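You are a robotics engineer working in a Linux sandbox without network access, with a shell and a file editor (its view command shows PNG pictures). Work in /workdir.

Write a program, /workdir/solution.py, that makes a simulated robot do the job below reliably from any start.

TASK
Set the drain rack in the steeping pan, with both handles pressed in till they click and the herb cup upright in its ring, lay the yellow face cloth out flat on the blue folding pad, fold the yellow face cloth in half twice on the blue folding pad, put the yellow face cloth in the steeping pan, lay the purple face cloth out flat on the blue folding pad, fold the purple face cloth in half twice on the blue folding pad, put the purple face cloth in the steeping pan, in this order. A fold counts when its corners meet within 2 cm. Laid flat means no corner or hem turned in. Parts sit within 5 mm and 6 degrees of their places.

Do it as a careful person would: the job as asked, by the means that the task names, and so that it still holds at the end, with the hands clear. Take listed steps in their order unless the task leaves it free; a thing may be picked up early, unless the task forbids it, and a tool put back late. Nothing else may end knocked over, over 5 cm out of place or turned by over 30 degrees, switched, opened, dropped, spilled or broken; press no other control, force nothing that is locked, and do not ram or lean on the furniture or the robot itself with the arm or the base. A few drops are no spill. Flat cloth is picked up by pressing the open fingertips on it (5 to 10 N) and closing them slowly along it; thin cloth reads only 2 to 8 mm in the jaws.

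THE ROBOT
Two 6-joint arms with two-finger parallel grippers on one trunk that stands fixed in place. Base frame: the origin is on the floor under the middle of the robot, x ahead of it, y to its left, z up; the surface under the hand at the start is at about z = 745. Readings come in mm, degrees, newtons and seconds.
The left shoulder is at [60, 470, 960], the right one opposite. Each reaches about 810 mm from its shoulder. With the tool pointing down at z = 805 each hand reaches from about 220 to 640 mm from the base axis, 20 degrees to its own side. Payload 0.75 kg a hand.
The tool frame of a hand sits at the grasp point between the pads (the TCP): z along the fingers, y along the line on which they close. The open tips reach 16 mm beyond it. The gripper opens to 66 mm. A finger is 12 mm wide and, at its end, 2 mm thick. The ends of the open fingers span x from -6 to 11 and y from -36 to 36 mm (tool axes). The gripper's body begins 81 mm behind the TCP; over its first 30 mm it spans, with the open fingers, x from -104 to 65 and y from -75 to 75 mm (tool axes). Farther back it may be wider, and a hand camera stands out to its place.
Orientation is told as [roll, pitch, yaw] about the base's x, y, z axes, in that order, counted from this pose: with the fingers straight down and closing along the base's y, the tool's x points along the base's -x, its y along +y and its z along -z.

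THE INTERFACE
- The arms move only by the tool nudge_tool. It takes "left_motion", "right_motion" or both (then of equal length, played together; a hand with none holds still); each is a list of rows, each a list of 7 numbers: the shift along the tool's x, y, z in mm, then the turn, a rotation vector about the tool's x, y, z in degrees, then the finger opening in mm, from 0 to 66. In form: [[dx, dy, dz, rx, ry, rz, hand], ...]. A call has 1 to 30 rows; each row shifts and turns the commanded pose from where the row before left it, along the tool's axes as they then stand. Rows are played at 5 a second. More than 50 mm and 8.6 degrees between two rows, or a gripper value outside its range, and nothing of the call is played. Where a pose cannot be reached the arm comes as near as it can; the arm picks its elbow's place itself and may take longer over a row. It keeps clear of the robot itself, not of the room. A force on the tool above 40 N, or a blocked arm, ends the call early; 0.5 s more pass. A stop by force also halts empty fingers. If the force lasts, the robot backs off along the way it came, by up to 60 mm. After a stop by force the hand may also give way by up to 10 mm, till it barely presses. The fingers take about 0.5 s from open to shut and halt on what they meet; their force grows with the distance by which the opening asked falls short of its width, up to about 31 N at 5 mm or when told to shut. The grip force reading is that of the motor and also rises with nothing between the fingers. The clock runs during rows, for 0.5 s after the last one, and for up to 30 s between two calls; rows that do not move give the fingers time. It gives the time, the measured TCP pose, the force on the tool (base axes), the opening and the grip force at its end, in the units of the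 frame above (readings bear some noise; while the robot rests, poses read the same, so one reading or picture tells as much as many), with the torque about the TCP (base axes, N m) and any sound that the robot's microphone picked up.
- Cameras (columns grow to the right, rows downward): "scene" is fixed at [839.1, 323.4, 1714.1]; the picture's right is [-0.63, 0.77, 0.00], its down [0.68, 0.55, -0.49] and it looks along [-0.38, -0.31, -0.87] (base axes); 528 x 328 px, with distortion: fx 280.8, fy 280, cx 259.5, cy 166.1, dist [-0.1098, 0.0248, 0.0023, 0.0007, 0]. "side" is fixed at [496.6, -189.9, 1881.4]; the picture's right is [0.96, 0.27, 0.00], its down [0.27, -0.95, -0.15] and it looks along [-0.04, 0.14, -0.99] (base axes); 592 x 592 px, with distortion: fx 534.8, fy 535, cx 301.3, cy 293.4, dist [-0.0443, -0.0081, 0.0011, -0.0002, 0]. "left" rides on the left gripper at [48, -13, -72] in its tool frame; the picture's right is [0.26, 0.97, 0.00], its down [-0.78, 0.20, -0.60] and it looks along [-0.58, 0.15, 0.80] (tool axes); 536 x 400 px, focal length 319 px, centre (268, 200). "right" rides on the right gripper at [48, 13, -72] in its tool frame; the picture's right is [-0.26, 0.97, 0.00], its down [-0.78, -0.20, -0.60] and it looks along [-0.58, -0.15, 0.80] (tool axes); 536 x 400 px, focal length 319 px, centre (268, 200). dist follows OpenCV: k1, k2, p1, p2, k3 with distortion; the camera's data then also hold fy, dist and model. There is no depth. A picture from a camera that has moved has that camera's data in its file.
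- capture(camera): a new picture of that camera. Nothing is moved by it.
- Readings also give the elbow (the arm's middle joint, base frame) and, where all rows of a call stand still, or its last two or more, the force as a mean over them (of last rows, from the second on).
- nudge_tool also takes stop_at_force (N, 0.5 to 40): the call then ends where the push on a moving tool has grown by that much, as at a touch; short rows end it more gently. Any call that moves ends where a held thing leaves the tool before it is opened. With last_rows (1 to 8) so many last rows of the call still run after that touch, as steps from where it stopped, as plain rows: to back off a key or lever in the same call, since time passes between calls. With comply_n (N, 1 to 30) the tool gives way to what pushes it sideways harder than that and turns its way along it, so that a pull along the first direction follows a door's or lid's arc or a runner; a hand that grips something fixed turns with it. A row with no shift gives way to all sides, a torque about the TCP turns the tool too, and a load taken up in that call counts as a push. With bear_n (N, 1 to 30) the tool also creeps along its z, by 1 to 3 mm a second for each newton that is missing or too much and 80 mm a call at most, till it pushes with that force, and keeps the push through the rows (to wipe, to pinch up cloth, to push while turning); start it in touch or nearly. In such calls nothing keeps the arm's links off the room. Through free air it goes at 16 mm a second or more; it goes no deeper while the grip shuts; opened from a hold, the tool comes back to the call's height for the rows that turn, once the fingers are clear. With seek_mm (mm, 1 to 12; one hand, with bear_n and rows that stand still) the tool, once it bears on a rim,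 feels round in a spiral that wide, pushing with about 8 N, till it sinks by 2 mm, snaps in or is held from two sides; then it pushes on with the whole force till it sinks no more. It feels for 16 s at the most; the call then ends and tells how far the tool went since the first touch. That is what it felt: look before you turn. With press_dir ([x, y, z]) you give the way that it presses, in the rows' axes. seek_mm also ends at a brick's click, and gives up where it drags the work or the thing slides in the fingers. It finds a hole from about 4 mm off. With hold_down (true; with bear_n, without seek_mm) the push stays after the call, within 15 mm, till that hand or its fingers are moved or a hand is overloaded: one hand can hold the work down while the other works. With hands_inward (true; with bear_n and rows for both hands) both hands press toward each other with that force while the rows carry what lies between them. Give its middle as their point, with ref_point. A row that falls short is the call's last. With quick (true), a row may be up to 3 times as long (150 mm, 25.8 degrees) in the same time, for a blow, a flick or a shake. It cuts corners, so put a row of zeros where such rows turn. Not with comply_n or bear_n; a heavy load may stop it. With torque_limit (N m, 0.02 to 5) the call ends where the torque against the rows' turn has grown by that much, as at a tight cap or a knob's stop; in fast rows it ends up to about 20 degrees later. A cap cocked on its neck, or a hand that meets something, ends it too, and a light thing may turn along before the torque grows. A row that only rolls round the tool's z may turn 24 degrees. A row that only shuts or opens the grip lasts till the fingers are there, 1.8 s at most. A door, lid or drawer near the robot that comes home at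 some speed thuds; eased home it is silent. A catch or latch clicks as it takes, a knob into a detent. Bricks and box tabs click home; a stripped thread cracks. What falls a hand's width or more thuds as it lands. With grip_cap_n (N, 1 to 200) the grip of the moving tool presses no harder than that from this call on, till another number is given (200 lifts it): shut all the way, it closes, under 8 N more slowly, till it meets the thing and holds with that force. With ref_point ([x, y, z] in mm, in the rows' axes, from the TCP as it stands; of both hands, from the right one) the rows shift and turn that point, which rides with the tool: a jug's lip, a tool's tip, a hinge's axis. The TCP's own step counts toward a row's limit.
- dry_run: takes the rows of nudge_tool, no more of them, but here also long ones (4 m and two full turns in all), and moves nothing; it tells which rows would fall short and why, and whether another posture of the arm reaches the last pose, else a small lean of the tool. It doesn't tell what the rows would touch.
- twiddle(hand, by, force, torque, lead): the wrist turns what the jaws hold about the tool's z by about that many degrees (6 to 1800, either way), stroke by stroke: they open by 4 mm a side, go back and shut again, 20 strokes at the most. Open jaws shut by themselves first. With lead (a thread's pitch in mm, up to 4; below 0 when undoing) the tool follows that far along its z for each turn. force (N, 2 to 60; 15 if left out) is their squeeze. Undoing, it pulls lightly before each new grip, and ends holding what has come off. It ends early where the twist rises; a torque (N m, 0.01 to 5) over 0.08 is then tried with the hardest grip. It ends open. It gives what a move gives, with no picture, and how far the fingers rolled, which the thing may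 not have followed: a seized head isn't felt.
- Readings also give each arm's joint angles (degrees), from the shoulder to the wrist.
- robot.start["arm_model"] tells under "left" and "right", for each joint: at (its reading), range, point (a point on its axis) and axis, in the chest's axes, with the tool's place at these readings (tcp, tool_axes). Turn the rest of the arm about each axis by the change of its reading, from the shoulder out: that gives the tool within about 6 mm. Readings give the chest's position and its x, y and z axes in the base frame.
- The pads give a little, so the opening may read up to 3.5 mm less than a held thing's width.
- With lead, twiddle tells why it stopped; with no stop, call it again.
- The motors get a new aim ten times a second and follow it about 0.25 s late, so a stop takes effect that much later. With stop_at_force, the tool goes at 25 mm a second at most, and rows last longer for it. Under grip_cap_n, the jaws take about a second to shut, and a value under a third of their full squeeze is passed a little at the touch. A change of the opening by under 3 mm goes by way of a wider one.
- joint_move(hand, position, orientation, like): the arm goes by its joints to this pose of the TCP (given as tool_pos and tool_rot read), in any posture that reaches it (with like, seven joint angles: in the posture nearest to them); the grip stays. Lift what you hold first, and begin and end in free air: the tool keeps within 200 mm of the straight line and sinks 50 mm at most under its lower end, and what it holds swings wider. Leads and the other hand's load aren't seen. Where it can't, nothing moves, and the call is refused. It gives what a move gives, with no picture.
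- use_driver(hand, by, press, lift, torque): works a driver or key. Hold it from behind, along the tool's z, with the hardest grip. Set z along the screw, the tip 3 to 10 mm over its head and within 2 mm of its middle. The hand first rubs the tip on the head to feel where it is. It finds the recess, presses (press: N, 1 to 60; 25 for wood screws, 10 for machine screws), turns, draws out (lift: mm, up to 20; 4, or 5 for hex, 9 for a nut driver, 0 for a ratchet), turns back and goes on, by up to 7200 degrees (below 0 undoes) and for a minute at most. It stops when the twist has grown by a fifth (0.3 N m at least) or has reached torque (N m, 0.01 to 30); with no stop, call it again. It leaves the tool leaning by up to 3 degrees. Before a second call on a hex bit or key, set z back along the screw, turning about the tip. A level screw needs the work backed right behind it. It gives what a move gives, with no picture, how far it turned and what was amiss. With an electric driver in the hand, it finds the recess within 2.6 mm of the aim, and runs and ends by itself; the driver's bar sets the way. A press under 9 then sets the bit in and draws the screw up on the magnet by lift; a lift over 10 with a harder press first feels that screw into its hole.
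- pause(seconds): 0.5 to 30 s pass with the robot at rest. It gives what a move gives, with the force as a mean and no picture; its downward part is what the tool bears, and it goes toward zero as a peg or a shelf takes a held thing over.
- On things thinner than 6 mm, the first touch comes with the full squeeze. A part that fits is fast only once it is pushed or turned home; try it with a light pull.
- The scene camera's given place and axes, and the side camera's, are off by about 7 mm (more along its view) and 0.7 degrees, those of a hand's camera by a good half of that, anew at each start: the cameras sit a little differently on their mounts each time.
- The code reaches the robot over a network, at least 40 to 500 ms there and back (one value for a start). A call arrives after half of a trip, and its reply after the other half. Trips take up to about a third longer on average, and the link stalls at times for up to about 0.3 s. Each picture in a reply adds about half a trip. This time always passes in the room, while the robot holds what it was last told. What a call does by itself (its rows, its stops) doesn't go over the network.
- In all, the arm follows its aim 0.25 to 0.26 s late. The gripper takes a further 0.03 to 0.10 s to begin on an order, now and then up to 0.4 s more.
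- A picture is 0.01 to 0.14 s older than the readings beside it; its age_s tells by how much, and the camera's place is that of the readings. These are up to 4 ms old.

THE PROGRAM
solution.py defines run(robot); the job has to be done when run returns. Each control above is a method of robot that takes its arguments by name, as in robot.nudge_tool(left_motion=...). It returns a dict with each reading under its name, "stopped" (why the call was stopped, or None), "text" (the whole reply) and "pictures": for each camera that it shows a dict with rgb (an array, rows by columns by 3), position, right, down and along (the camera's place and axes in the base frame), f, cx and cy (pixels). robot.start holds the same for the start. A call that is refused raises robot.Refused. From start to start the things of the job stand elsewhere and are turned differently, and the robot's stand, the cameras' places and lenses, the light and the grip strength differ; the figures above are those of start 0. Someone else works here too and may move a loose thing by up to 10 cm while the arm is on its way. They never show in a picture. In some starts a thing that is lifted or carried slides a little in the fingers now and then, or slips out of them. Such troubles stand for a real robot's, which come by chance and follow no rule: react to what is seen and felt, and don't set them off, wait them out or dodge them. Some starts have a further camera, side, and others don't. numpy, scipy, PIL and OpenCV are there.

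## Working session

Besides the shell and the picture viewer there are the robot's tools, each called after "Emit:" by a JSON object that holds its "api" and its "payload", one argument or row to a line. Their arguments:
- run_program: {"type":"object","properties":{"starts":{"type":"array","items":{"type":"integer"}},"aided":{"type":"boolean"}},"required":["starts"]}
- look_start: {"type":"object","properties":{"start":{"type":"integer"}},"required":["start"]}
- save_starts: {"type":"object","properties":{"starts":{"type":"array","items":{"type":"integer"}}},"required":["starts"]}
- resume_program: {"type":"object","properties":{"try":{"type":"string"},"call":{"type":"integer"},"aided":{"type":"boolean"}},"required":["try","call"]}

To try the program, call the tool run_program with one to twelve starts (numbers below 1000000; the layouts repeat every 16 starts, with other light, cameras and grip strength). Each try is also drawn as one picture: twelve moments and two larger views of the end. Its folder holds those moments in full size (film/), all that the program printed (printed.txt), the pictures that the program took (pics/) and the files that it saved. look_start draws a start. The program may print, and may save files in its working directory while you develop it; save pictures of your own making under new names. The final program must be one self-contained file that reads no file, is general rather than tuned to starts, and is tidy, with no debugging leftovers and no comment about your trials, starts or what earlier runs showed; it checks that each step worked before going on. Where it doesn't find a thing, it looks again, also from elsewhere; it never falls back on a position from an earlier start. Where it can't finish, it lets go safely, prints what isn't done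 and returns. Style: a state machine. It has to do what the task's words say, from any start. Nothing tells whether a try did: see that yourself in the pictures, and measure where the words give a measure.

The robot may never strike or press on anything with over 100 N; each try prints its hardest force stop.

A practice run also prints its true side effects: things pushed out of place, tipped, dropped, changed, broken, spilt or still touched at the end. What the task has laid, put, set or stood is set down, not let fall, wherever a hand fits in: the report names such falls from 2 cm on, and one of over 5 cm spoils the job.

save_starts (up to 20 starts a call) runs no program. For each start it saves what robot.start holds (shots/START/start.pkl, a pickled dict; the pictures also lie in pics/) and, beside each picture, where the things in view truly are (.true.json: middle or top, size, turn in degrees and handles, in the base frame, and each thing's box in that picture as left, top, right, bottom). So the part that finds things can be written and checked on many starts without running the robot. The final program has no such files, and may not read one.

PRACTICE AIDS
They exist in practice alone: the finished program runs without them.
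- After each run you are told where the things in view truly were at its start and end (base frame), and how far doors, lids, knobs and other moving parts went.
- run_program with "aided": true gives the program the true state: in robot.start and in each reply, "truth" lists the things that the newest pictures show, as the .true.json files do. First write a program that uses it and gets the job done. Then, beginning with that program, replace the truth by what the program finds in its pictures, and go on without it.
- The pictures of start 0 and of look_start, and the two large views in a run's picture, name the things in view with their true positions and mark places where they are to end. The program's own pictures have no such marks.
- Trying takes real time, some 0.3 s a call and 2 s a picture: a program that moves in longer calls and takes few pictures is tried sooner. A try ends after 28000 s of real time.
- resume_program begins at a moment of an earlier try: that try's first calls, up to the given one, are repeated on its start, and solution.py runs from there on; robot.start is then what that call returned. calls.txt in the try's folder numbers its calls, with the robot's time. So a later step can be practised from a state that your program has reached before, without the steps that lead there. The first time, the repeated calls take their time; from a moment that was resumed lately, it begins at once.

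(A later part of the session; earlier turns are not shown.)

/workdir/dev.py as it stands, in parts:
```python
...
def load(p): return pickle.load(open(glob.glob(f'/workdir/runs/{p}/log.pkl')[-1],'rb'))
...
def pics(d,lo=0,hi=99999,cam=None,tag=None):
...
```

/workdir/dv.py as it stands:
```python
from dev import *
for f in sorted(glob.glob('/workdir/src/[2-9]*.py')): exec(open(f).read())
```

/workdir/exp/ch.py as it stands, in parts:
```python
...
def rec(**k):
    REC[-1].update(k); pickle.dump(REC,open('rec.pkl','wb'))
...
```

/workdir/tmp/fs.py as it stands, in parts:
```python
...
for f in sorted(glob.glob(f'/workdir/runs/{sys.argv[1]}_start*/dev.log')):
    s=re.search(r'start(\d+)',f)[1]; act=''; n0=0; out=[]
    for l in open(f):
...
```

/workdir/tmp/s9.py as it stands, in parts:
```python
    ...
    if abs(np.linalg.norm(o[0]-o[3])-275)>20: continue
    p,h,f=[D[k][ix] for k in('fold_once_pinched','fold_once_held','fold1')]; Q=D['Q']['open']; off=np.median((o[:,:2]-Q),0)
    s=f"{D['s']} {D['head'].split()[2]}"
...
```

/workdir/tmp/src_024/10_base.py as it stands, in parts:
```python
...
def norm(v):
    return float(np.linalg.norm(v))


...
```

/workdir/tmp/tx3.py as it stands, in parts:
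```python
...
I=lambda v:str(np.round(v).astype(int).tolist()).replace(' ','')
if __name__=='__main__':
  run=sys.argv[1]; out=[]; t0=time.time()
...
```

Emit:
{"api": "run_program", "payload": {
  "starts": [60,61,62,63,64,65,66,67,68,69,70,71],
  "aided": true
}}

```text
start 60: the program ran to its end; ended at 1218 s after 635 calls; force stops 4, the hardest at 48 N; side effects: none; picture: runs/025_start60/film.png
truly, at the start (base frame, mm): drain rack middle [432.0, 72.0, 765.0], turned 105.0 degrees; herb cup middle [296.0, -360.0, 774.0], turned -133.0 degrees; lifting handle middle [407.0, -106.0, 782.0], turned -128.0 degrees; lifting handle middle [312.0, -290.0, 778.0], turned -147.0 degrees; face cloth middle [351.0, 424.0, 768.0], its own corners [[304.0, 478.0, 748.0], [333.0, 375.0, 748.0], [439.0, 378.0, 748.0], [342.0, 536.0, 756.0]], 26% lying open; blue folding pad top [445.0, 55.0, 749.0], turned 90.0 degrees; pan top [495.0, -280.0, 749.0], turned -90.0 degrees; face cloth middle [589.0, 448.0, 765.0], its own corners [[619.0, 445.0, 748.0], [531.0, 375.0, 750.0], [704.0, 493.0, 748.0], [597.0, 593.0, 748.0]], 34% lying open; steeping pan middle [495.0, -280.0, 770.0], turned -90.0 degrees
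truly, at the end (base frame, mm): drain rack middle [501.0, -282.0, 765.0], turned 90.0 degrees; herb cup middle [616.0, -216.0, 787.0], turned -74.0 degrees; lifting handle middle [381.0, -282.0, 797.0], turned -125.0 degrees; lifting handle middle [621.0, -281.0, 797.0], turned -143.0 degrees; face cloth middle [490.0, -242.0, 775.0], its own corners [[439.0, -297.0, 783.0], [443.0, -312.0, 775.0], [444.0, -317.0, 768.0], [432.0, -312.0, 762.0]], 25% lying open; blue folding pad top [445.0, 55.0, 749.0], turned 90.0 degrees; pan top [500.0, -280.0, 749.0], turned 90.0 degrees; face cloth middle [359.0, 71.0, 756.0], its own corners [[309.0, -72.0, 763.0], [290.0, -62.0, 760.0], [309.0, 213.0, 752.0], [270.0, 192.0, 756.0]], 51% lying open; steeping pan middle [500.0, -280.0, 770.0], turned -90.0 degrees

start 61: the program ran to its end; ended at 1220 s after 633 calls; force stops 1, the hardest at 45 N; side effects: hc handle1 on the floor; picture: runs/025_start61/film.png
truly, at the start (base frame, mm): drain rack middle [499.0, -21.0, 765.0], turned -58.0 degrees; herb cup middle [297.0, -490.0, 774.0], turned -50.0 degrees; lifting handle middle [291.0, -430.0, 778.0], turned 173.0 degrees; lifting handle middle [296.0, -230.0, 782.0], turned -176.0 degrees; face cloth middle [368.0, 309.0, 769.0], its own corners [[355.0, 379.0, 748.0], [298.0, 300.0, 754.0], [441.0, 213.0, 748.0], [344.0, 397.0, 769.0]], 24% lying open; blue folding pad top [445.0, -45.0, 749.0], turned 90.0 degrees; pan top [495.0, -380.0, 749.0], turned -90.0 degrees; face cloth middle [620.0, 349.0, 767.0], its own corners [[650.0, 351.0, 748.0], [591.0, 257.0, 755.0], [615.0, 442.0, 778.0], [594.0, 486.0, 752.0]], 27% lying open; steeping pan middle [495.0, -380.0, 770.0], turned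 -90.0 degrees
truly, at the end (base frame, mm): drain rack middle [497.0, -36.0, 765.0], turned -56.0 degrees; herb cup middle [297.0, -490.0, 774.0], turned -50.0 degrees; lifting handle middle [662.0, -234.0, 11.0], turned -93.0 degrees; lifting handle middle [251.0, 61.0, 758.0], turned 87.0 degrees; face cloth middle [371.0, -24.0, 763.0], its own corners [[319.0, 108.0, 760.0], [309.0, -161.0, 754.0], [293.0, -148.0, 758.0], [330.0, 123.0, 753.0]], 48% lying open; blue folding pad top [445.0, -45.0, 749.0], turned 90.0 degrees; pan top [495.0, -380.0, 749.0], turned -90.0 degrees; face cloth middle [620.0, 349.0, 767.0], its own corners [[650.0, 351.0, 748.0], [591.0, 257.0, 755.0], [615.0, 442.0, 778.0], [594.0, 486.0, 752.0]], 27% lying open

start 62: the program ran to its end; ended at 1284 s after 678 calls; force stops 1, the hardest at 43 N; side effects: none; picture: runs/025_start62/film.png
truly, at the start (base frame, mm): drain rack middle [467.0, 56.0, 765.0], turned -46.0 degrees; herb cup middle [336.0, -340.0, 774.0], turned 66.0 degrees; lifting handle middle [316.0, -203.0, 778.0], turned -58.0 degrees; lifting handle middle [407.0, -178.0, 782.0], turned -11.0 degrees; face cloth middle [425.0, 333.0, 768.0], its own corners [[389.0, 389.0, 748.0], [380.0, 283.0, 748.0], [521.0, 293.0, 748.0], [357.0, 394.0, 748.0]], 26% lying open; blue folding pad top [495.0, 5.0, 749.0], turned 90.0 degrees; pan top [545.0, -330.0, 749.0], turned -90.0 degrees; face cloth middle [635.0, 369.0, 766.0], its own corners [[656.0, 363.0, 748.0], [571.0, 307.0, 758.0], [752.0, 406.0, 748.0], [654.0, 513.0, 751.0]], 35% lying open
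truly, at the end (base frame, mm): drain rack middle [548.0, -330.0, 765.0], turned -90.0 degrees; herb cup middle [432.0, -397.0, 787.0], turned 100.0 degrees; lifting handle middle [668.0, -330.0, 797.0], turned -121.0 degrees; lifting handle middle [428.0, -331.0, 797.0], turned -82.0 degrees; face cloth middle [545.0, -335.0, 770.0], its own corners [[485.0, -395.0, 780.0], [487.0, -413.0, 761.0], [485.0, -403.0, 767.0], [492.0, -410.0, 777.0]], 27% lying open; blue folding pad top [495.0, 5.0, 749.0], turned 90.0 degrees; pan top [546.0, -330.0, 749.0], turned -90.0 degrees; face cloth middle [391.0, -7.0, 764.0], its own corners [[341.0, 37.0, 764.0], [312.0, -62.0, 754.0], [319.0, -82.0, 754.0], [343.0, -95.0, 760.0]], 29% lying open

start 63: the program ran to its end; ended at 1238 s after 680 calls; force stops 4, the hardest at 46 N; side effects: purple cloth is still touched; picture: runs/025_start63/film.png
truly, at the start (base frame, mm): drain rack middle [424.0, 49.0, 765.0], turned 173.0 degrees; herb cup middle [308.0, -393.0, 774.0], turned 81.0 degrees; lifting handle middle [412.0, -147.0, 782.0], turned 129.0 degrees; lifting handle middle [300.0, -280.0, 778.0], turned -45.0 degrees; face cloth middle [418.0, 383.0, 771.0], its own corners [[401.0, 454.0, 748.0], [349.0, 374.0, 750.0], [488.0, 284.0, 748.0], [410.0, 470.0, 791.0]], 24% lying open; blue folding pad top [495.0, 5.0, 749.0], turned 90.0 degrees; pan top [545.0, -330.0, 749.0], turned -90.0 degrees; face cloth middle [651.0, 405.0, 766.0], its own corners [[685.0, 407.0, 748.0], [617.0, 325.0, 749.0], [639.0, 499.0, 776.0], [648.0, 545.0, 751.0]], 26% lying open
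truly, at the end (base frame, mm): drain rack middle [548.0, -330.0, 765.0], turned 90.0 degrees; herb cup middle [643.0, -315.0, 776.0], turned -41.0 degrees; lifting handle middle [428.0, -330.0, 797.0], turned 54.0 degrees; lifting handle middle [668.0, -330.0, 797.0], turned -110.0 degrees; face cloth middle [563.0, -329.0, 771.0], its own corners [[511.0, -384.0, 774.0], [511.0, -423.0, 762.0], [543.0, -434.0, 766.0], [524.0, -382.0, 775.0]], 31% lying open; blue folding pad top [495.0, 5.0, 749.0], turned 90.0 degrees; face cloth middle [427.0, -194.0, 820.0], its own corners [[461.0, -309.0, 938.0], [478.0, -209.0, 782.0], [422.0, -70.0, 752.0], [399.0, -133.0, 752.0]], 27% lying open; steeping pan middle [546.0, -330.0, 770.0], turned -90.0 degrees

start 64: the program ran to its end; ended at 1786 s after 731 calls; force stops 1, the hardest at 40 N; side effects: none; picture: runs/025_start64/film.png
truly, at the start (base frame, mm): drain rack middle [526.0, 46.0, 765.0], turned -60.0 degrees; herb cup middle [312.0, -481.0, 774.0], turned 107.0 degrees; lifting handle middle [356.0, -207.0, 778.0], turned 152.0 degrees; lifting handle middle [312.0, -378.0, 778.0], turned 94.0 degrees; face cloth middle [409.0, 358.0, 769.0], its own corners [[385.0, 430.0, 748.0], [337.0, 343.0, 749.0], [484.0, 290.0, 748.0], [389.0, 449.0, 789.0]], 25% lying open; blue folding pad top [495.0, 5.0, 749.0], turned 90.0 degrees; pan top [545.0, -330.0, 749.0], turned -90.0 degrees; face cloth middle [676.0, 386.0, 767.0], its own corners [[699.0, 387.0, 748.0], [670.0, 304.0, 784.0], [753.0, 467.0, 748.0], [652.0, 498.0, 748.0]], 33% lying open; steeping pan middle [545.0, -330.0, 770.0], turned -90.0 degrees
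truly, at the end (base frame, mm): drain rack middle [549.0, -329.0, 765.0], turned -90.0 degrees; herb cup middle [433.0, -395.0, 787.0], turned 100.0 degrees; lifting handle middle [429.0, -329.0, 797.0], turned 161.0 degrees; lifting handle middle [669.0, -329.0, 797.0], turned 46.0 degrees; face cloth middle [390.0, 6.0, 756.0], its own corners [[329.0, -125.0, 753.0], [327.0, 148.0, 752.0], [325.0, 131.0, 758.0], [320.0, -136.0, 760.0]], 49% lying open; blue folding pad top [495.0, 5.0, 749.0], turned 90.0 degrees; pan top [547.0, -329.0, 749.0], turned -90.0 degrees; face cloth middle [676.0, 386.0, 767.0], its own corners [[699.0, 387.0, 748.0], [670.0, 304.0, 784.0], [753.0, 467.0, 748.0], [652.0, 498.0, 748.0]], 33% lying open; steeping pan middle [547.0, -329.0, 770.0], turned -90.0 degrees

start 65: the program ran to its end; ended at 1537 s after 826 calls; force stops 1, the hardest at 52 N; side effects: none; picture: runs/025_start65/film.png
truly, at the start (base frame, mm): drain rack middle [525.0, -59.0, 765.0], turned 135.0 degrees; herb cup middle [299.0, -431.0, 774.0], turned -85.0 degrees; lifting handle middle [352.0, -553.0, 778.0], turned 76.0 degrees; lifting handle middle [313.0, -21.0, 782.0], turned -112.0 degrees; face cloth middle [333.0, 266.0, 768.0], its own corners [[323.0, 336.0, 748.0], [282.0, 244.0, 748.0], [408.0, 188.0, 748.0], [339.0, 369.0, 763.0]], 25% lying open; blue folding pad top [445.0, -45.0, 749.0], turned 90.0 degrees; pan top [495.0, -380.0, 749.0], turned -90.0 degrees; face cloth middle [550.0, 310.0, 767.0], its own corners [[584.0, 310.0, 749.0], [512.0, 231.0, 748.0], [556.0, 407.0, 777.0], [545.0, 449.0, 751.0]], 26% lying open; steeping pan middle [495.0, -380.0, 770.0], turned -90.0 degrees
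truly, at the end (base frame, mm): drain rack middle [498.0, -380.0, 765.0], turned 90.0 degrees; herb cup middle [614.0, -314.0, 787.0], turned -78.0 degrees; lifting handle middle [618.0, -380.0, 797.0], turned 121.0 degrees; lifting handle middle [378.0, -380.0, 797.0], turned -177.0 degrees; face cloth middle [362.0, -24.0, 756.0], its own corners [[312.0, 102.0, 763.0], [272.0, 102.0, 763.0], [307.0, -160.0, 752.0], [327.0, -165.0, 769.0]], 49% lying open; blue folding pad top [445.0, -45.0, 749.0], turned 90.0 degrees; pan top [497.0, -380.0, 749.0], turned 90.0 degrees; face cloth middle [550.0, 310.0, 767.0], its own corners [[584.0, 310.0, 749.0], [512.0, 231.0, 748.0], [556.0, 407.0, 777.0], [545.0, 449.0, 751.0]], 26% lying open; steeping pan middle [497.0, -380.0, 770.0], turned -90.0 degrees

start 66: the program ran to its end; ended at 1497 s after 830 calls; force stops 10, the hardest at 53 N; side effects: none; picture: runs/025_start66/film.png
truly, at the start (base frame, mm): drain rack middle [459.0, 98.0, 765.0], turned -29.0 degrees; herb cup middle [327.0, -447.0, 774.0], turned -171.0 degrees; lifting handle middle [333.0, -128.0, 782.0], turned 121.0 degrees; lifting handle middle [465.0, -129.0, 782.0], turned 109.0 degrees; face cloth middle [320.0, 406.0, 769.0], its own corners [[282.0, 462.0, 748.0], [261.0, 360.0, 752.0], [402.0, 369.0, 748.0], [250.0, 465.0, 748.0]], 25% lying open; blue folding pad top [445.0, 55.0, 749.0], turned 90.0 degrees; pan top [495.0, -280.0, 749.0], turned -90.0 degrees; face cloth middle [539.0, 433.0, 767.0], its own corners [[571.0, 428.0, 748.0], [490.0, 358.0, 750.0], [550.0, 529.0, 776.0], [559.0, 572.0, 751.0]], 26% lying open; steeping pan middle [495.0, -280.0, 770.0], turned -90.0 degrees
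truly, at the end (base frame, mm): drain rack middle [498.0, -278.0, 765.0], turned -90.0 degrees; herb cup middle [382.0, -345.0, 787.0], turned 176.0 degrees; lifting handle middle [618.0, -278.0, 797.0], turned 58.0 degrees; lifting handle middle [378.0, -279.0, 797.0], turned 26.0 degrees; face cloth middle [483.0, -289.0, 771.0], its own corners [[424.0, -368.0, 761.0], [439.0, -378.0, 763.0], [453.0, -372.0, 773.0], [440.0, -360.0, 778.0]], 29% lying open; blue folding pad top [445.0, 55.0, 749.0], turned 90.0 degrees; face cloth middle [479.0, -271.0, 799.0], its own corners [[454.0, -322.0, 828.0], [457.0, -345.0, 822.0], [444.0, -358.0, 791.0], [443.0, -372.0, 782.0]], 24% lying open; steeping pan middle [496.0, -280.0, 770.0], turned -90.0 degrees

start 67: the program ran to its end; ended at 1365 s after 751 calls; force stops 3, the hardest at 44 N; side effects: none; picture: runs/025_start67/film.png
truly, at the start (base frame, mm): drain rack middle [528.0, -43.0, 765.0], turned 170.0 degrees; herb cup middle [307.0, -530.0, 774.0], turned -162.0 degrees; lifting handle middle [338.0, -245.0, 782.0], turned 118.0 degrees; lifting handle middle [365.0, -58.0, 782.0], turned 112.0 degrees; face cloth middle [376.0, 252.0, 770.0], its own corners [[358.0, 321.0, 748.0], [312.0, 230.0, 750.0], [460.0, 172.0, 748.0], [334.0, 346.0, 763.0]], 23% lying open; blue folding pad top [445.0, -95.0, 749.0], turned 90.0 degrees; pan top [495.0, -430.0, 749.0], turned -90.0 degrees; face cloth middle [582.0, 292.0, 768.0], its own corners [[616.0, 292.0, 748.0], [555.0, 207.0, 751.0], [561.0, 385.0, 776.0], [568.0, 432.0, 752.0]], 25% lying open; steeping pan middle [495.0, -430.0, 770.0], turned -90.0 degrees
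truly, at the end (base frame, mm): drain rack middle [496.0, -431.0, 765.0], turned 90.0 degrees; herb cup middle [612.0, -365.0, 787.0], turned 160.0 degrees; lifting handle middle [616.0, -431.0, 797.0], turned 84.0 degrees; lifting handle middle [376.0, -431.0, 797.0], turned 11.0 degrees; face cloth middle [494.0, -426.0, 771.0], its own corners [[438.0, -502.0, 761.0], [440.0, -508.0, 767.0], [438.0, -486.0, 774.0], [415.0, -469.0, 780.0]], 28% lying open; blue folding pad top [445.0, -95.0, 749.0], turned 90.0 degrees; pan top [496.0, -430.0, 749.0], turned 90.0 degrees; face cloth middle [348.0, -13.0, 763.0], its own corners [[277.0, -61.0, 760.0], [273.0, -84.0, 756.0], [292.0, -85.0, 758.0], [287.0, -77.0, 768.0]], 28% lying open

start 68: the program ran to its end; ended at 1638 s after 742 calls; force stops 1, the hardest at 50 N; side effects: none; picture: runs/025_start68/film.png
truly, at the start (base frame, mm): drain rack middle [541.0, 38.0, 763.0], turned 91.0 degrees; herb cup middle [281.0, -345.0, 774.0], turned 6.0 degrees; lifting handle middle [325.0, -45.0, 782.0], turned 17.0 degrees; lifting handle middle [394.0, -106.0, 782.0], turned 43.0 degrees; face cloth middle [352.0, 362.0, 770.0], its own corners [[312.0, 420.0, 748.0], [305.0, 315.0, 748.0], [450.0, 307.0, 748.0], [314.0, 449.0, 779.0]], 27% lying open; blue folding pad top [445.0, 55.0, 749.0], turned 90.0 degrees; pan top [495.0, -280.0, 749.0], turned -90.0 degrees; face cloth middle [589.0, 467.0, 766.0], its own corners [[614.0, 469.0, 748.0], [577.0, 385.0, 783.0], [679.0, 531.0, 748.0], [572.0, 582.0, 748.0]], 33% lying open; steeping pan middle [495.0, -280.0, 770.0], turned -90.0 degrees
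truly, at the end (base frame, mm): drain rack middle [512.0, -284.0, 765.0], turned 91.0 degrees; herb cup middle [264.0, -404.0, 774.0], turned 6.0 degrees; lifting handle middle [632.0, -282.0, 797.0], turned -21.0 degrees; lifting handle middle [392.0, -287.0, 797.0], turned 44.0 degrees; face cloth middle [432.0, 55.0, 752.0], its own corners [[566.0, -84.0, 752.0], [565.0, 190.0, 763.0], [294.0, 193.0, 754.0], [297.0, -78.0, 765.0]], 99% lying open; blue folding pad top [445.0, 55.0, 749.0], turned 90.0 degrees; pan top [510.0, -286.0, 749.0], turned -89.0 degrees; face cloth middle [589.0, 467.0, 766.0], its own corners [[614.0, 469.0, 748.0], [577.0, 385.0, 783.0], [679.0, 531.0, 748.0], [572.0, 582.0, 748.0]], 33% lying open; steeping pan middle [510.0, -286.0, 770.0], turned -89.0 degrees

start 69: the program ran to its end; ended at 1524 s after 772 calls; force stops 0; side effects: none; picture: runs/025_start69/film.png
truly, at the start (base frame, mm): drain rack middle [495.0, -19.0, 765.0], turned -170.0 degrees; herb cup middle [335.0, -359.0, 774.0], turned 25.0 degrees; lifting handle middle [438.0, -505.0, 778.0], turned -41.0 degrees; lifting handle middle [319.0, -211.0, 778.0], turned 40.0 degrees; face cloth middle [377.0, 390.0, 770.0], its own corners [[334.0, 445.0, 748.0], [365.0, 339.0, 748.0], [476.0, 351.0, 751.0], [317.0, 459.0, 752.0]], 26% lying open; blue folding pad top [495.0, 5.0, 749.0], turned 90.0 degrees; pan top [545.0, -330.0, 749.0], turned -90.0 degrees; face cloth middle [692.0, 393.0, 765.0], its own corners [[720.0, 381.0, 748.0], [682.0, 299.0, 784.0], [776.0, 481.0, 748.0], [682.0, 503.0, 748.0]], 34% lying open; steeping pan middle [545.0, -330.0, 770.0], turned -90.0 degrees
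truly, at the end (base frame, mm): drain rack middle [544.0, -331.0, 765.0], turned 90.0 degrees; herb cup middle [660.0, -265.0, 787.0], turned 22.0 degrees; lifting handle middle [664.0, -331.0, 797.0], turned -52.0 degrees; lifting handle middle [424.0, -331.0, 797.0], turned -68.0 degrees; face cloth middle [531.0, -256.0, 777.0], its own corners [[459.0, -188.0, 773.0], [462.0, -174.0, 774.0], [510.0, -419.0, 761.0], [542.0, -244.0, 767.0]], 35% lying open; blue folding pad top [495.0, 5.0, 749.0], turned 90.0 degrees; pan top [546.0, -332.0, 749.0], turned 90.0 degrees; face cloth middle [372.0, -12.0, 761.0], its own corners [[309.0, -79.0, 758.0], [321.0, -75.0, 767.0], [314.0, -76.0, 773.0], [284.0, -50.0, 748.0]], 29% lying open

start 70: the program ran to its end; ended at 1239 s after 600 calls; force stops 0; side effects: none; picture: runs/025_start70/film.png
truly, at the start (base frame, mm): drain rack middle [514.0, 58.0, 765.0], turned 53.0 degrees; herb cup middle [340.0, -361.0, 774.0], turned -153.0 degrees; lifting handle middle [316.0, -169.0, 782.0], turned 50.0 degrees; lifting handle middle [431.0, -162.0, 782.0], turned 131.0 degrees; face cloth middle [421.0, 380.0, 768.0], its own corners [[400.0, 448.0, 748.0], [368.0, 348.0, 748.0], [508.0, 316.0, 748.0], [401.0, 476.0, 766.0]], 26% lying open; blue folding pad top [495.0, 5.0, 749.0], turned 90.0 degrees; pan top [545.0, -330.0, 749.0], turned -90.0 degrees; face cloth middle [614.0, 414.0, 764.0], its own corners [[645.0, 408.0, 748.0], [569.0, 334.0, 748.0], [660.0, 512.0, 771.0], [641.0, 532.0, 748.0]], 27% lying open
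truly, at the end (base frame, mm): drain rack middle [549.0, -332.0, 765.0], turned 90.0 degrees; herb cup middle [340.0, -361.0, 774.0], turned -153.0 degrees; lifting handle middle [429.0, -331.0, 797.0], turned 64.0 degrees; lifting handle middle [491.0, -198.0, 780.0], turned -128.0 degrees; face cloth middle [547.0, -330.0, 770.0], its own corners [[475.0, -395.0, 765.0], [489.0, -399.0, 767.0], [491.0, -392.0, 773.0], [470.0, -378.0, 769.0]], 27% lying open; blue folding pad top [495.0, 5.0, 749.0], turned 90.0 degrees; face cloth middle [524.0, -301.0, 790.0], its own corners [[486.0, -378.0, 800.0], [494.0, -404.0, 795.0], [493.0, -405.0, 774.0], [418.0, -270.0, 761.0]], 31% lying open; steeping pan middle [547.0, -330.0, 770.0], turned -90.0 degrees

start 71: the program ran to its end; ended at 1430 s after 741 calls; force stops 3, the hardest at 48 N; side effects: none; picture: runs/025_start71/film.png
truly, at the start (base frame, mm): drain rack middle [542.0, 1.0, 765.0], turned -56.0 degrees; herb cup middle [356.0, -447.0, 774.0], turned 145.0 degrees; lifting handle middle [340.0, -242.0, 781.0], turned -90.0 degrees; lifting handle middle [300.0, -358.0, 778.0], turned -45.0 degrees; face cloth middle [395.0, 323.0, 771.0], its own corners [[347.0, 375.0, 748.0], [371.0, 263.0, 748.0], [494.0, 292.0, 750.0], [338.0, 397.0, 757.0]], 25% lying open; blue folding pad top [495.0, 5.0, 749.0], turned 90.0 degrees; pan top [545.0, -330.0, 749.0], turned -90.0 degrees; face cloth middle [654.0, 362.0, 767.0], its own corners [[685.0, 355.0, 748.0], [606.0, 286.0, 748.0], [660.0, 458.0, 774.0], [672.0, 504.0, 748.0]], 26% lying open
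truly, at the end (base frame, mm): drain rack middle [548.0, -330.0, 765.0], turned -90.0 degrees; herb cup middle [432.0, -396.0, 787.0], turned 142.0 degrees; lifting handle middle [428.0, -330.0, 797.0], turned -117.0 degrees; lifting handle middle [668.0, -330.0, 797.0], turned -97.0 degrees; face cloth middle [544.0, -336.0, 769.0], its own corners [[489.0, -413.0, 767.0], [500.0, -395.0, 774.0], [478.0, -379.0, 769.0], [459.0, -408.0, 763.0]], 32% lying open; blue folding pad top [495.0, 5.0, 749.0], turned 90.0 degrees; face cloth middle [534.0, -332.0, 791.0], its own corners [[500.0, -426.0, 775.0], [517.0, -408.0, 789.0], [520.0, -404.0, 799.0], [469.0, -419.0, 766.0]], 31% lying open; steeping pan middle [546.0, -330.0, 770.0], turned -90.0 degrees
```

```bash
cd /workdir
cat > tmp/r1.py <<'E'
import pickle,glob,re,sys,numpy as np
I=lambda v:str(np.round(v).astype(int).tolist()).replace(' ','')
def recs(*runs):
  for run in runs:
    for f in sorted(glob.glob(f'/workdir/runs/{run}_start*/rec.pkl'),key=lambda f:int(re.search(r'start(\d+)',f)[1])):
        for D in pickle.load(open(f,'rb'))[1:]:
            D['dir']=f.split('/')[-2]
            if D.get('moves') is not None and D.get('open') is not None:
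                c=D['open']; far=np.argsort(-c[:,0])[:2]; near=np.argsort(c[:,0])[:2]
                ix=[near[np.argmin(c[near,1])],far[np.argmin(c[far,1])],far[np.argmax(c[far,1])],near[np.argmax(c[near,1])]]
                for k,v in list(D.items()):
                    if isinstance(v,np.ndarray) and v.shape==(4,3) and not k.endswith('_q') and not k.startswith('other'): D[k]=v[ix]
                D['off']=np.append(np.median((D['open']-D['open_q'])[:,:2],0),0)
            yield D
def sp(c): return int(np.linalg.norm(c[:,None,:2]-c[None,:,:2],axis=2).max())
if __name__=='__main__':
  for D in recs(*sys.argv[1:]):
    v=D['v']; s=f"{D['start']}{D['colour'][0]} m{D.get('moves')}"
    if D.get('fold1') is not None and 'off' in D:
        o,f,h=D['open'],D['fold1'],D['fold_once_held']; s+=f" h{v['f1_high']} r{v['f1_rise']} a{v['f1_aside']}"
        for k,(side,b,t) in enumerate((('r',0,1),('l',3,2))):
            P,E=D['fold_once_P'+side],D['fold_once_E'+side]; tip=E['tips']+D['off']
            s+=f" |{side} sk{P['skew']:<2} j{P['jaw']:.0f} sl{f[b,0]-o[b,0]:+.0f} land{f[t,0]-tip[0]:+.0f} e{I((f[t]-f[b])[:2])}"+(f" m{I(D['gaps'][k])}" if D.get('gaps') is not None else ' m-')
    print(s)
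E
./py tmp/r1.py 025
```

```text
60y m6 h16 r40 a-8 |r sk30 j3 sl-16 land-10 e[36,-17] m[16,-9] |l sk0  j4 sl+3 land-23 e[6,-9] m[3,-8]
60y m4 h22 r55 a-8 |r sk40 j2 sl+1 land-12 e[16,-9] m[16,-9] |l sk0  j3 sl+13 land-30 e[-7,-12] m[4,-7]
60p m4 h22 r55 a-12 |r sk40 j2 sl+0 land-13 e[16,-10] m[14,-14] |l sk0  j3 sl+0 land-17 e[14,-4] m[11,-11]
60p m5 h16 r55 a-8 |r sk35 j2 sl-4 land-12 e[19,-10] m[11,-8] |l sk10 j3 sl+14 land-54 e[-39,-21] m[-29,-16]
61y mNone
61y mNone
61y m8 h22 r55 a-12 |r sk0  j2 sl+6 land-6 e[16,-13] m[34,8] |l sk40 j3 sl+18 land-19 e[-11,-15] m[8,-8]
62y m6 h19 r55 a-12 |r sk40 j2 sl-4 land-41 e[-6,-2] m[-17,-2] |l sk30 j4 sl+4 land-39 e[-15,-10] m[-12,-8]
62y m6 h19 r55 a-8 |r sk40 j2 sl-1 land-26 e[2,1] m[0,-3] |l sk30 j3 sl+1 land-25 e[0,-5] m[0,-6]
62p m5 h16 r55 a-12 |r sk35 j2 sl+0 land-8 e[23,-14] m[22,-17] |l sk30 j3 sl-3 land-13 e[21,-14] m[8,-14]
62p m5 h22 r40 a-8 |r sk40 j3 sl+1 land-4 e[24,-9] m[18,-13] |l sk15 j4 sl-1 land-10 e[19,-6] m[16,-13]
63y m6 h19 r55 a-12 |r sk40 j2 sl+2 land-7 e[19,-10] m[18,-15] |l sk40 j3 sl+1 land-14 e[16,-13] m[7,-12]
63y m6 h19 r40 a-8 |r sk20 j2 sl-1 land-9 e[18,-11] m[19,-13] |l sk40 j2 sl+1 land-19 e[14,-14] m[11,-8]
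63p m3 h19 r40 a-8 |r sk40 j2 sl-6 land+0 e[31,-5] m[21,-8] |l sk15 j2 sl-1 land-11 e[22,-3] m[15,-1]
63p m4 h16 r40 a-12 |r sk40 j2 sl+0 land-9 e[19,-10] m[15,-15] |l sk35 j2 sl+2 land-15 e[13,-14] m[11,-9]
64y m8 h19 r55 a-12 |r sk25 j3 sl-1 land-11 e[18,-12] m[19,-20] |l sk40 j2 sl+1 land-30 e[-1,-17] m[-7,-12]
64y m7 h22 r40 a-8 |r sk25 j3 sl+0 land-6 e[23,-14] m[18,-7] |l sk40 j2 sl+0 land-8 e[23,-8] m[18,-12]
64y mNone
64y m9 h16 r55 a-12 |r sk35 j3 sl-1 land-40 e[-9,-11] m[-13,-12] |l sk30 j2 sl+2 land-31 e[1,-16] m[-1,-14]
65y m3
65y m2
65y m2
65y m2
65y m3
65y m5
65y m2
65y m6
65y m2
66y m9 h22 r55 a-8 |r sk35 j3 sl-1 land-9 e[19,-16] m[15,-17] |l sk10 j2 sl+0 land-10 e[20,-14] m[16,-17]
66y m4 h22 r55 a-12 |r sk40 j3 sl+3 land-8 e[17,-8] m[18,-11] |l sk0  j4 sl+3 land-25 e[8,-14] m[2,-19]
66p m3 h22 r55 a-8 |r sk40 j3 sl+1 land-8 e[17,-11] m[18,-16] |l sk10 j2 sl+0 land-22 e[7,-15] m[0,-9]
66p m4 h22 r40 a-12 |r sk35 j2 sl+0 land-13 e[13,-18] m[7,-19] |l sk15 j2 sl+1 land-12 e[17,-16] m[4,-10]
66p m9 h19 r40 a-8 |r sk30 j3 sl+0 land-9 e[15,-11] m[12,-7] |l sk20 j4 sl+8 land-33 e[-10,-14] m[-6,-6]
67y m3 h22 r40 a-12 |r sk10 j3 sl-1 land-36 e[-5,-2] m[-10,-5] |l sk35 j2 sl+0 land-27 e[3,-4] m[0,-8]
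67y m3 h22 r40 a-12 |r sk0  j3 sl+0 land-15 e[17,-10] m[18,-8] |l sk40 j2 sl+0 land-16 e[14,-13] m[12,-10]
67y m5 h19 r40 a-8 |r sk10 j3 sl+0 land-19 e[12,0] m[6,-1] |l sk35 j4 sl-16 land-8 e[37,-1] m[22,-11]
67y m2 h19 r55 a-8 |r sk10 j2 sl+1 land-17 e[15,-1] m[11,-1] |l sk35 j3 sl+1 land-14 e[13,-6] m[12,-9]
67y m4 h19 r55 a-12 |r sk10 j2 sl+3 land-16 e[10,-3] m[12,-14] |l sk25 j4 sl+1 land-11 e[21,-10] m[18,-8]
67p m6 h22 r55 a-8 |r sk5  j3 sl+0 land-9 e[20,-2] m[17,-7] |l sk40 j2 sl+0 land-17 e[14,-2] m[10,2]
68y m3
68y m4 h22 r55 a-8 |r sk40 j3 sl+0 land-0 e[31,-12] m[33,-16] |l sk5  j2 sl+0 land-11 e[29,-9] m[19,-11]
68y m10 h16 r40 a-8 |r sk40 j3 sl-23 land+6 e[59,-13] m[32,-1] |l sk5  j1 sl-7 land+1 e[54,-2] m[26,-3]
68y m4 h22 r40 a-8 |r sk40 j2 sl-9 land+1 e[41,-14] m[29,-2] |l sk5  j3 sl+12 land-30 e[2,-15] m[-4,-4]
68y m2
68y m2 h19 r40 a-8 |r sk40 j2 sl-8 land+4 e[42,-11] m[32,-4] |l sk10 j2 sl+0 land-5 e[33,-6] m[16,-3]
68y m3
68y m2
69y m3 h16 r55 a-12 |r sk25 j5 sl+1 land-15 e[14,-12] m[12,-18] |l sk35 j3 sl+1 land-16 e[15,-13] m[12,-15]
69y m4 h22 r55 a-12 |r sk40 j2 sl+0 land-3 e[25,-12] m[13,-19] |l sk15 j2 sl+0 land-13 e[19,-17] m[13,-13]
69y m3 h19 r55 a-8 |r sk40 j3 sl+0 land-46 e[-19,-12] m- |l sk35 j3 sl+2 land-8 e[19,-21] m-
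69y m7 h19 r55 a-8 |r sk25 j3 sl-1 land-10 e[20,-10] m[18,-9] |l sk40 j3 sl+3 land-24 e[2,-15] m[-3,-11]
69p m3 h22 r40 a-8 |r sk40 j2 sl+0 land-16 e[14,-3] m[12,-10] |l sk40 j2 sl+0 land-19 e[8,-4] m[8,-2]
69p m5 h16 r40 a-12 |r sk35 j4 sl-1 land-7 e[22,-9] m[18,-20] |l sk35 j3 sl-28 land-24 e[33,-1] m[4,-13]
70y m4 h19 r40 a-8 |r sk40 j2 sl-1 land-20 e[9,-7] m[4,-8] |l sk30 j2 sl+1 land-14 e[15,-3] m[12,-6]
70y m6 h19 r40 a-8 |r sk40 j2 sl+0 land-15 e[16,-13] m[14,-15] |l sk25 j2 sl-3 land-11 e[19,-17] m[8,-7]
70p m9 h19 r40 a-8 |r sk35 j2 sl+1 land-12 e[13,1] m[11,-4] |l sk35 j2 sl-4 land-9 e[23,-4] m[12,-4]
71y m4 h22 r40 a-8 |r sk40 j3 sl+1 land-11 e[16,-6] m[9,-10] |l sk30 j2 sl+0 land-22 e[8,-8] m[6,-7]
71y m9 h16 r40 a-12 |r sk40 j3 sl-1 land-4 e[32,-5] m[26,-12] |l sk10 j2 sl-2 land-11 e[23,-11] m[19,-7]
71y m2 h19 r55 a-8 |r sk40 j3 sl+0 land-9 e[24,-5] m[20,-10] |l sk30 j2 sl+2 land-13 e[14,-11] m[12,-7]
71p m2 h19 r40 a-12 |r sk40 j3 sl+0 land-5 e[22,-13] m[15,-15] |l sk15 j2 sl+0 land-12 e[16,-11] m[11,-13]
71p m6 h16 r40 a-8 |r sk40 j3 sl-19 land-23 e[26,-13] m[4,-8] |l sk15 j4 sl+10 land-13 e[4,-16] m[5,-10]
```

```bash
cd /workdir; grep -h "SETBACK\|^SB\|Error" runs/025_start*/dev.log | sort | uniq -c | sort -rn; ./cl 025 65 . 190 | sed -n '18,40p'; for s in 61 68 70; do echo == $s; sed -n '1,/ASSEMBLED/p' runs/025_start$s/dev.log | sed -E 's/([0-9])\.[0-9]+/\1/g; s/real=[0-9]+//; s/, /,/g' | sed -n '7,$p' | cut -c1-200; done
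```

```text
     27 SB the yellow cloth stayed on a fingertip
     15 SETBACK spread the pinch caught no cloth
      3 SETBACK spread the cloth slipped out of the fingers
      3 SETBACK fold_once the pinch caught no cloth
      2 SETBACK fit_handle the handle was moved
      1 SETBACK set_rack the rack does not sit in the pan
      1 SETBACK set_rack the handle did not click
      1 SETBACK hang the pinch caught no cloth
      1 SETBACK fold_twice the pinch caught no cloth
      1 SETBACK fold_once the cloth slipped out of the fingers
      1 SETBACK fit_handle the rack was moved
      1 SETBACK fit_handle the handle is no longer where it was seen
      1 SETBACK fit_handle the handle did not click
      1 SETBACK fit_cup the herb cup was not seen
      1 SETBACK fit_cup the herb cup was moved
      1 SB the purple cloth stayed on a fingertip
 C [563,-108,752 289,-129,752 266,139,752 541,165,748] sides [274,268,276,273] open 1 top 758
> spread [160] t=265 
 P l corner [545,159] 89 neat 7 hem 1 rel -47 tab 26 spot [532,140] az -87 span 44 lean 28 off [-3,1,-2] F [13,-5,13] shut [-11,1,-2] jaw 9
 P r corner [563,-107] 94 neat 9 hem 1 rel 33 tab 26 spot [548,-97] az 80 span 44 lean 36 off [0,-1,0] F [17,8,5] shut [-4,0,0] jaw 3
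 E l [320,103,765] err [2,1,3] F [-6,8,2] way 0 tilt 20 9
 E r [319,-149,762] err [1,-1,-0] F [0,2,-1] way 0 tilt 20 3
I [176] open area 98 flat True unseen 0 [302,-161 570,-157 565,116 293,112] [8,8,8,9]
 C [291,-158,760 565,-157,755 562,120,752 284,116,756] sides [274,277,278,274] open 1 top 761
FLAT after 3
> fold_once [176] t=299 
 # 183 nudge_tool 311 stopped in row 7 (left hand): the held thing left the tool; the commanded pose is now the measured one []
 P l scoop skew 20 roll 12 spot [555,96] az -68 span 44 lean 36 off [2,5,-1] F [20,-11,-2] shut [1,5,-0] jaw 2
 P r scoop skew 15 roll 12 spot [557,-138] az 76 span 44 lean 36 off [3,-4,3] F [23,9,-9] shut [3,-5,5] jaw 2
 C fold_once_pinched [302,-161,759 560,-154,802 547,112,770 284,115,756] sides [261,268,263,276] open 0 top 802
 E l [325,87,766] err [2,-0,0] F [-4,4,-4] way 0 tilt 20 2
 E r [337,-157,777] err [6,2,12] F [-3,-0,-2] way 0 tilt 21 2
 C fold_once_held [303,-161,759 331,-165,790 319,93,770 284,115,756] sides [41,259,43,276] open 0 top 790
> pull_free [197] t=333 
SB the yellow cloth stayed on a fingertip
> recover [203] t=354 
== cloth yellow {'f1_high': 19,'f1_rise': 55,'f1_aside': -8,'f2_roll': 26,'f2_high': 32,'f2_share': 0,'f2_rise': 60,'st_share': 0,'st_roll': 27,'st_carry': 24,'st_lay': 24}
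I [211] open area 51 flat False unseen 0 [312,-160 451,-155 430,111 293,111] [0,8,9,9]
 C [303,-161,759 321,-174,756 304,99,763 284,115,756] sides [22,273,26,276] open 0 top 769
== 61
> fit_handle [41] t=59 
   # 56 nudge_tool 84 None ['heard: snap']
> set_rack [59] t=88 
   # 72 nudge_tool 112 None ['heard: pop']
   slid [1,0,-4] [-0,8,0]
   slid [3,0,2] [0,19,0]
SETBACK set_rack the handle did not click
> survey [102] t=155 
[292,-428,814] [288,-458,814] [298,-488,803] [496,-378,749]
> fit_handle [114] t=171 
   slid [-2,0,-10] [0,-1,0]
SETBACK fit_handle the handle did not click
> survey [144] t=217 
[290,-458,814] [366,170,814] [298,-488,803] [496,-378,749]
> fit_handle [156] t=232 
SETBACK fit_handle the handle is no longer where it was seen
   T drain  [497,-27,765] y-56 t0 | herb c [297,-490,774] y-50 t0 | liftin [382,-107,777] y146 t41 | liftin [352,-61,765] y-44 t94 | steepi [495,-380,770] y-90 t0
ASSEMBLED 164
== 68
> fit_handle [41] t=73 
   slid [-0,-1,-0] [0,-4,0]
   # 64 nudge_tool 116 None ['heard: snap']
> set_rack [65] t=118 
SETBACK set_rack the rack does not sit in the pan
> survey [90] t=169 
[324,-40,814] [284,-344,803] [505,-282,749]
> set_rack [102] t=187 
rack [514,-286,747] [0,-0,91] pan [514,-286,747] [0,-0,91]
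> fit_handle [124] t=230 
   slid [-1,-1,-0] [-1,-2,0]
   # 144 nudge_tool 267 None ['heard: snap']
> fit_cup [147] t=272 
SETBACK fit_cup the herb cup was moved
> survey [154] t=285 
None [511,-281,749]
> fit_cup [166] t=302 
SETBACK fit_cup the herb cup was not seen
   T drain  [512,-284,765] y91 t0 | herb c [264,-404,774] y6 t0 | liftin [632,-282,797] y-21 t0 | liftin [392,-286,797] y44 t0 | steepi [510,-286,770] y-89 t0
ASSEMBLED 172
== 70
> fit_handle [41] t=65 
SETBACK fit_handle the rack was moved
> survey [60] t=104 
[312,-168,814] [324,-328,814] [338,-358,803] [543,-327,749]
> fit_handle [73] t=123 
   slid [4,-0,-3] [-1,2,-0]
   # 95 nudge_tool 164 None ['heard: snap']
> set_rack [98] t=169 
rack [547,-329,750] [-0,-0,90] pan [547,-329,750] [-0,-0,90]
> fit_handle [121] t=215 
SETBACK fit_handle the handle was moved
> survey [127] t=227 
[326,-328,814] [338,-360,803] [545,-328,749]
> fit_handle [139] t=244 
SETBACK fit_handle the handle was moved
   T drain  [549,-331,765] y90 t0 | herb c [340,-361,774] y-153 t0 | liftin [429,-331,797] y64 t0 | liftin [491,-198,780] y-127 t164 | steepi [547,-330,770] y-90 t0
ASSEMBLED 149
```

```bash
cd /workdir; cat > tmp/t1.py <<'E'
from dv import *
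def tr(p): return ' | '.join(f"{t['name'][:5]} {[int(x) for x in t['centre']]} y{t['yaw']:.0f} t{t['tilt']}" for t in p.e['truth'] if t['name'] in('drain rack','lifting handle'))
for s,lo,hi in((61,38,143),(70,38,126)):
    last=''
    for p in pics(f'025_start{s}',lo,hi):
        t=tr(p)
        if t!=last and p.tag!='survey': print(s,p.n,p.tag,p.e['hands']['right']['p'].round(),round(p.e['hands']['right']['opening'],1),t)
        last=t
E
timeout 200 ./py tmp/t1.py | sed 's/, /,/g' | cut -c1-175
```

```text
61 50 fit_handle [ 378. -117.  934.] 26.6 drain [499,-21,765] y-58 t0 | lifti [291,-430,778] y173 t0 | lifti [375,-120,902] y-172 t0
61 52 fit_handle [401. -82. 871.] 26.5 drain [499,-21,765] y-58 t0 | lifti [291,-430,778] y173 t0 | lifti [397,-85,839] y-172 t0
61 62 set_rack [ 501. -393. 1029.] 47.6 drain [499,-21,765] y-58 t0 | lifti [291,-430,778] y173 t0 | lifti [397,-84,797] y-171 t0
61 74 set_rack [ 495. -141.  972.] 26.7 drain [497,-27,765] y-56 t0 | lifti [291,-430,778] y173 t0 | lifti [495,-145,939] y-164 t5
61 76 set_rack [398. -90. 871.] 26.7 drain [497,-27,765] y-56 t0 | lifti [291,-430,778] y173 t0 | lifti [397,-93,838] y-164 t5
61 83 set_rack [398. -93. 891.] 26.6 drain [497,-27,765] y-56 t0 | lifti [291,-430,778] y173 t0 | lifti [394,-92,859] y-163 t14
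61 85 set_rack [397. -93. 869.] 26.6 drain [497,-27,765] y-56 t0 | lifti [291,-430,778] y173 t0 | lifti [393,-92,837] y-163 t14
61 123 fit_handle [ 373. -121.  931.] 26.5 drain [497,-27,765] y-56 t0 | lifti [370,-124,887] y145 t1 | lifti [388,-78,781] y-157 t54
61 125 fit_handle [403. -89. 886.] 26.5 drain [497,-27,765] y-56 t0 | lifti [399,-92,843] y146 t5 | lifti [388,-78,781] y-157 t54
70 53 fit_handle [ 370. -119.  921.] 26.2 drain [514,58,765] y53 t0 | lifti [316,-169,782] y50 t0 | lifti [374,-119,888] y121 t2
70 55 fit_handle [414. 130. 867.] 26.2 drain [514,58,765] y53 t0 | lifti [316,-169,782] y50 t0 | lifti [419,131,835] y121 t2
70 85 fit_handle [ 367. -119.  915.] 26.6 drain [514,58,765] y53 t0 | lifti [372,-120,885] y29 t2 | lifti [491,-198,780] y-127 t164
70 87 fit_handle [413. 125. 859.] 26.6 drain [514,58,765] y53 t0 | lifti [420,125,829] y29 t2 | lifti [491,-198,780] y-127 t164
70 101 set_rack [ 529. -357. 1024.] 48.3 drain [513,57,765] y54 t0 | lifti [416,128,797] y28 t0 | lifti [491,-198,780] y-127 t164
70 114 set_rack [ 424. -331.  908.] 26.4 drain [545,-334,841] y90 t2 | lifti [426,-333,876] y64 t2 | lifti [491,-198,780] y-127 t164
70 121 set_rack [ 510. -313.  959.] 48.6 drain [549,-331,765] y90 t0 | lifti [429,-331,797] y64 t0 | lifti [491,-198,780] y-127 t164
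```

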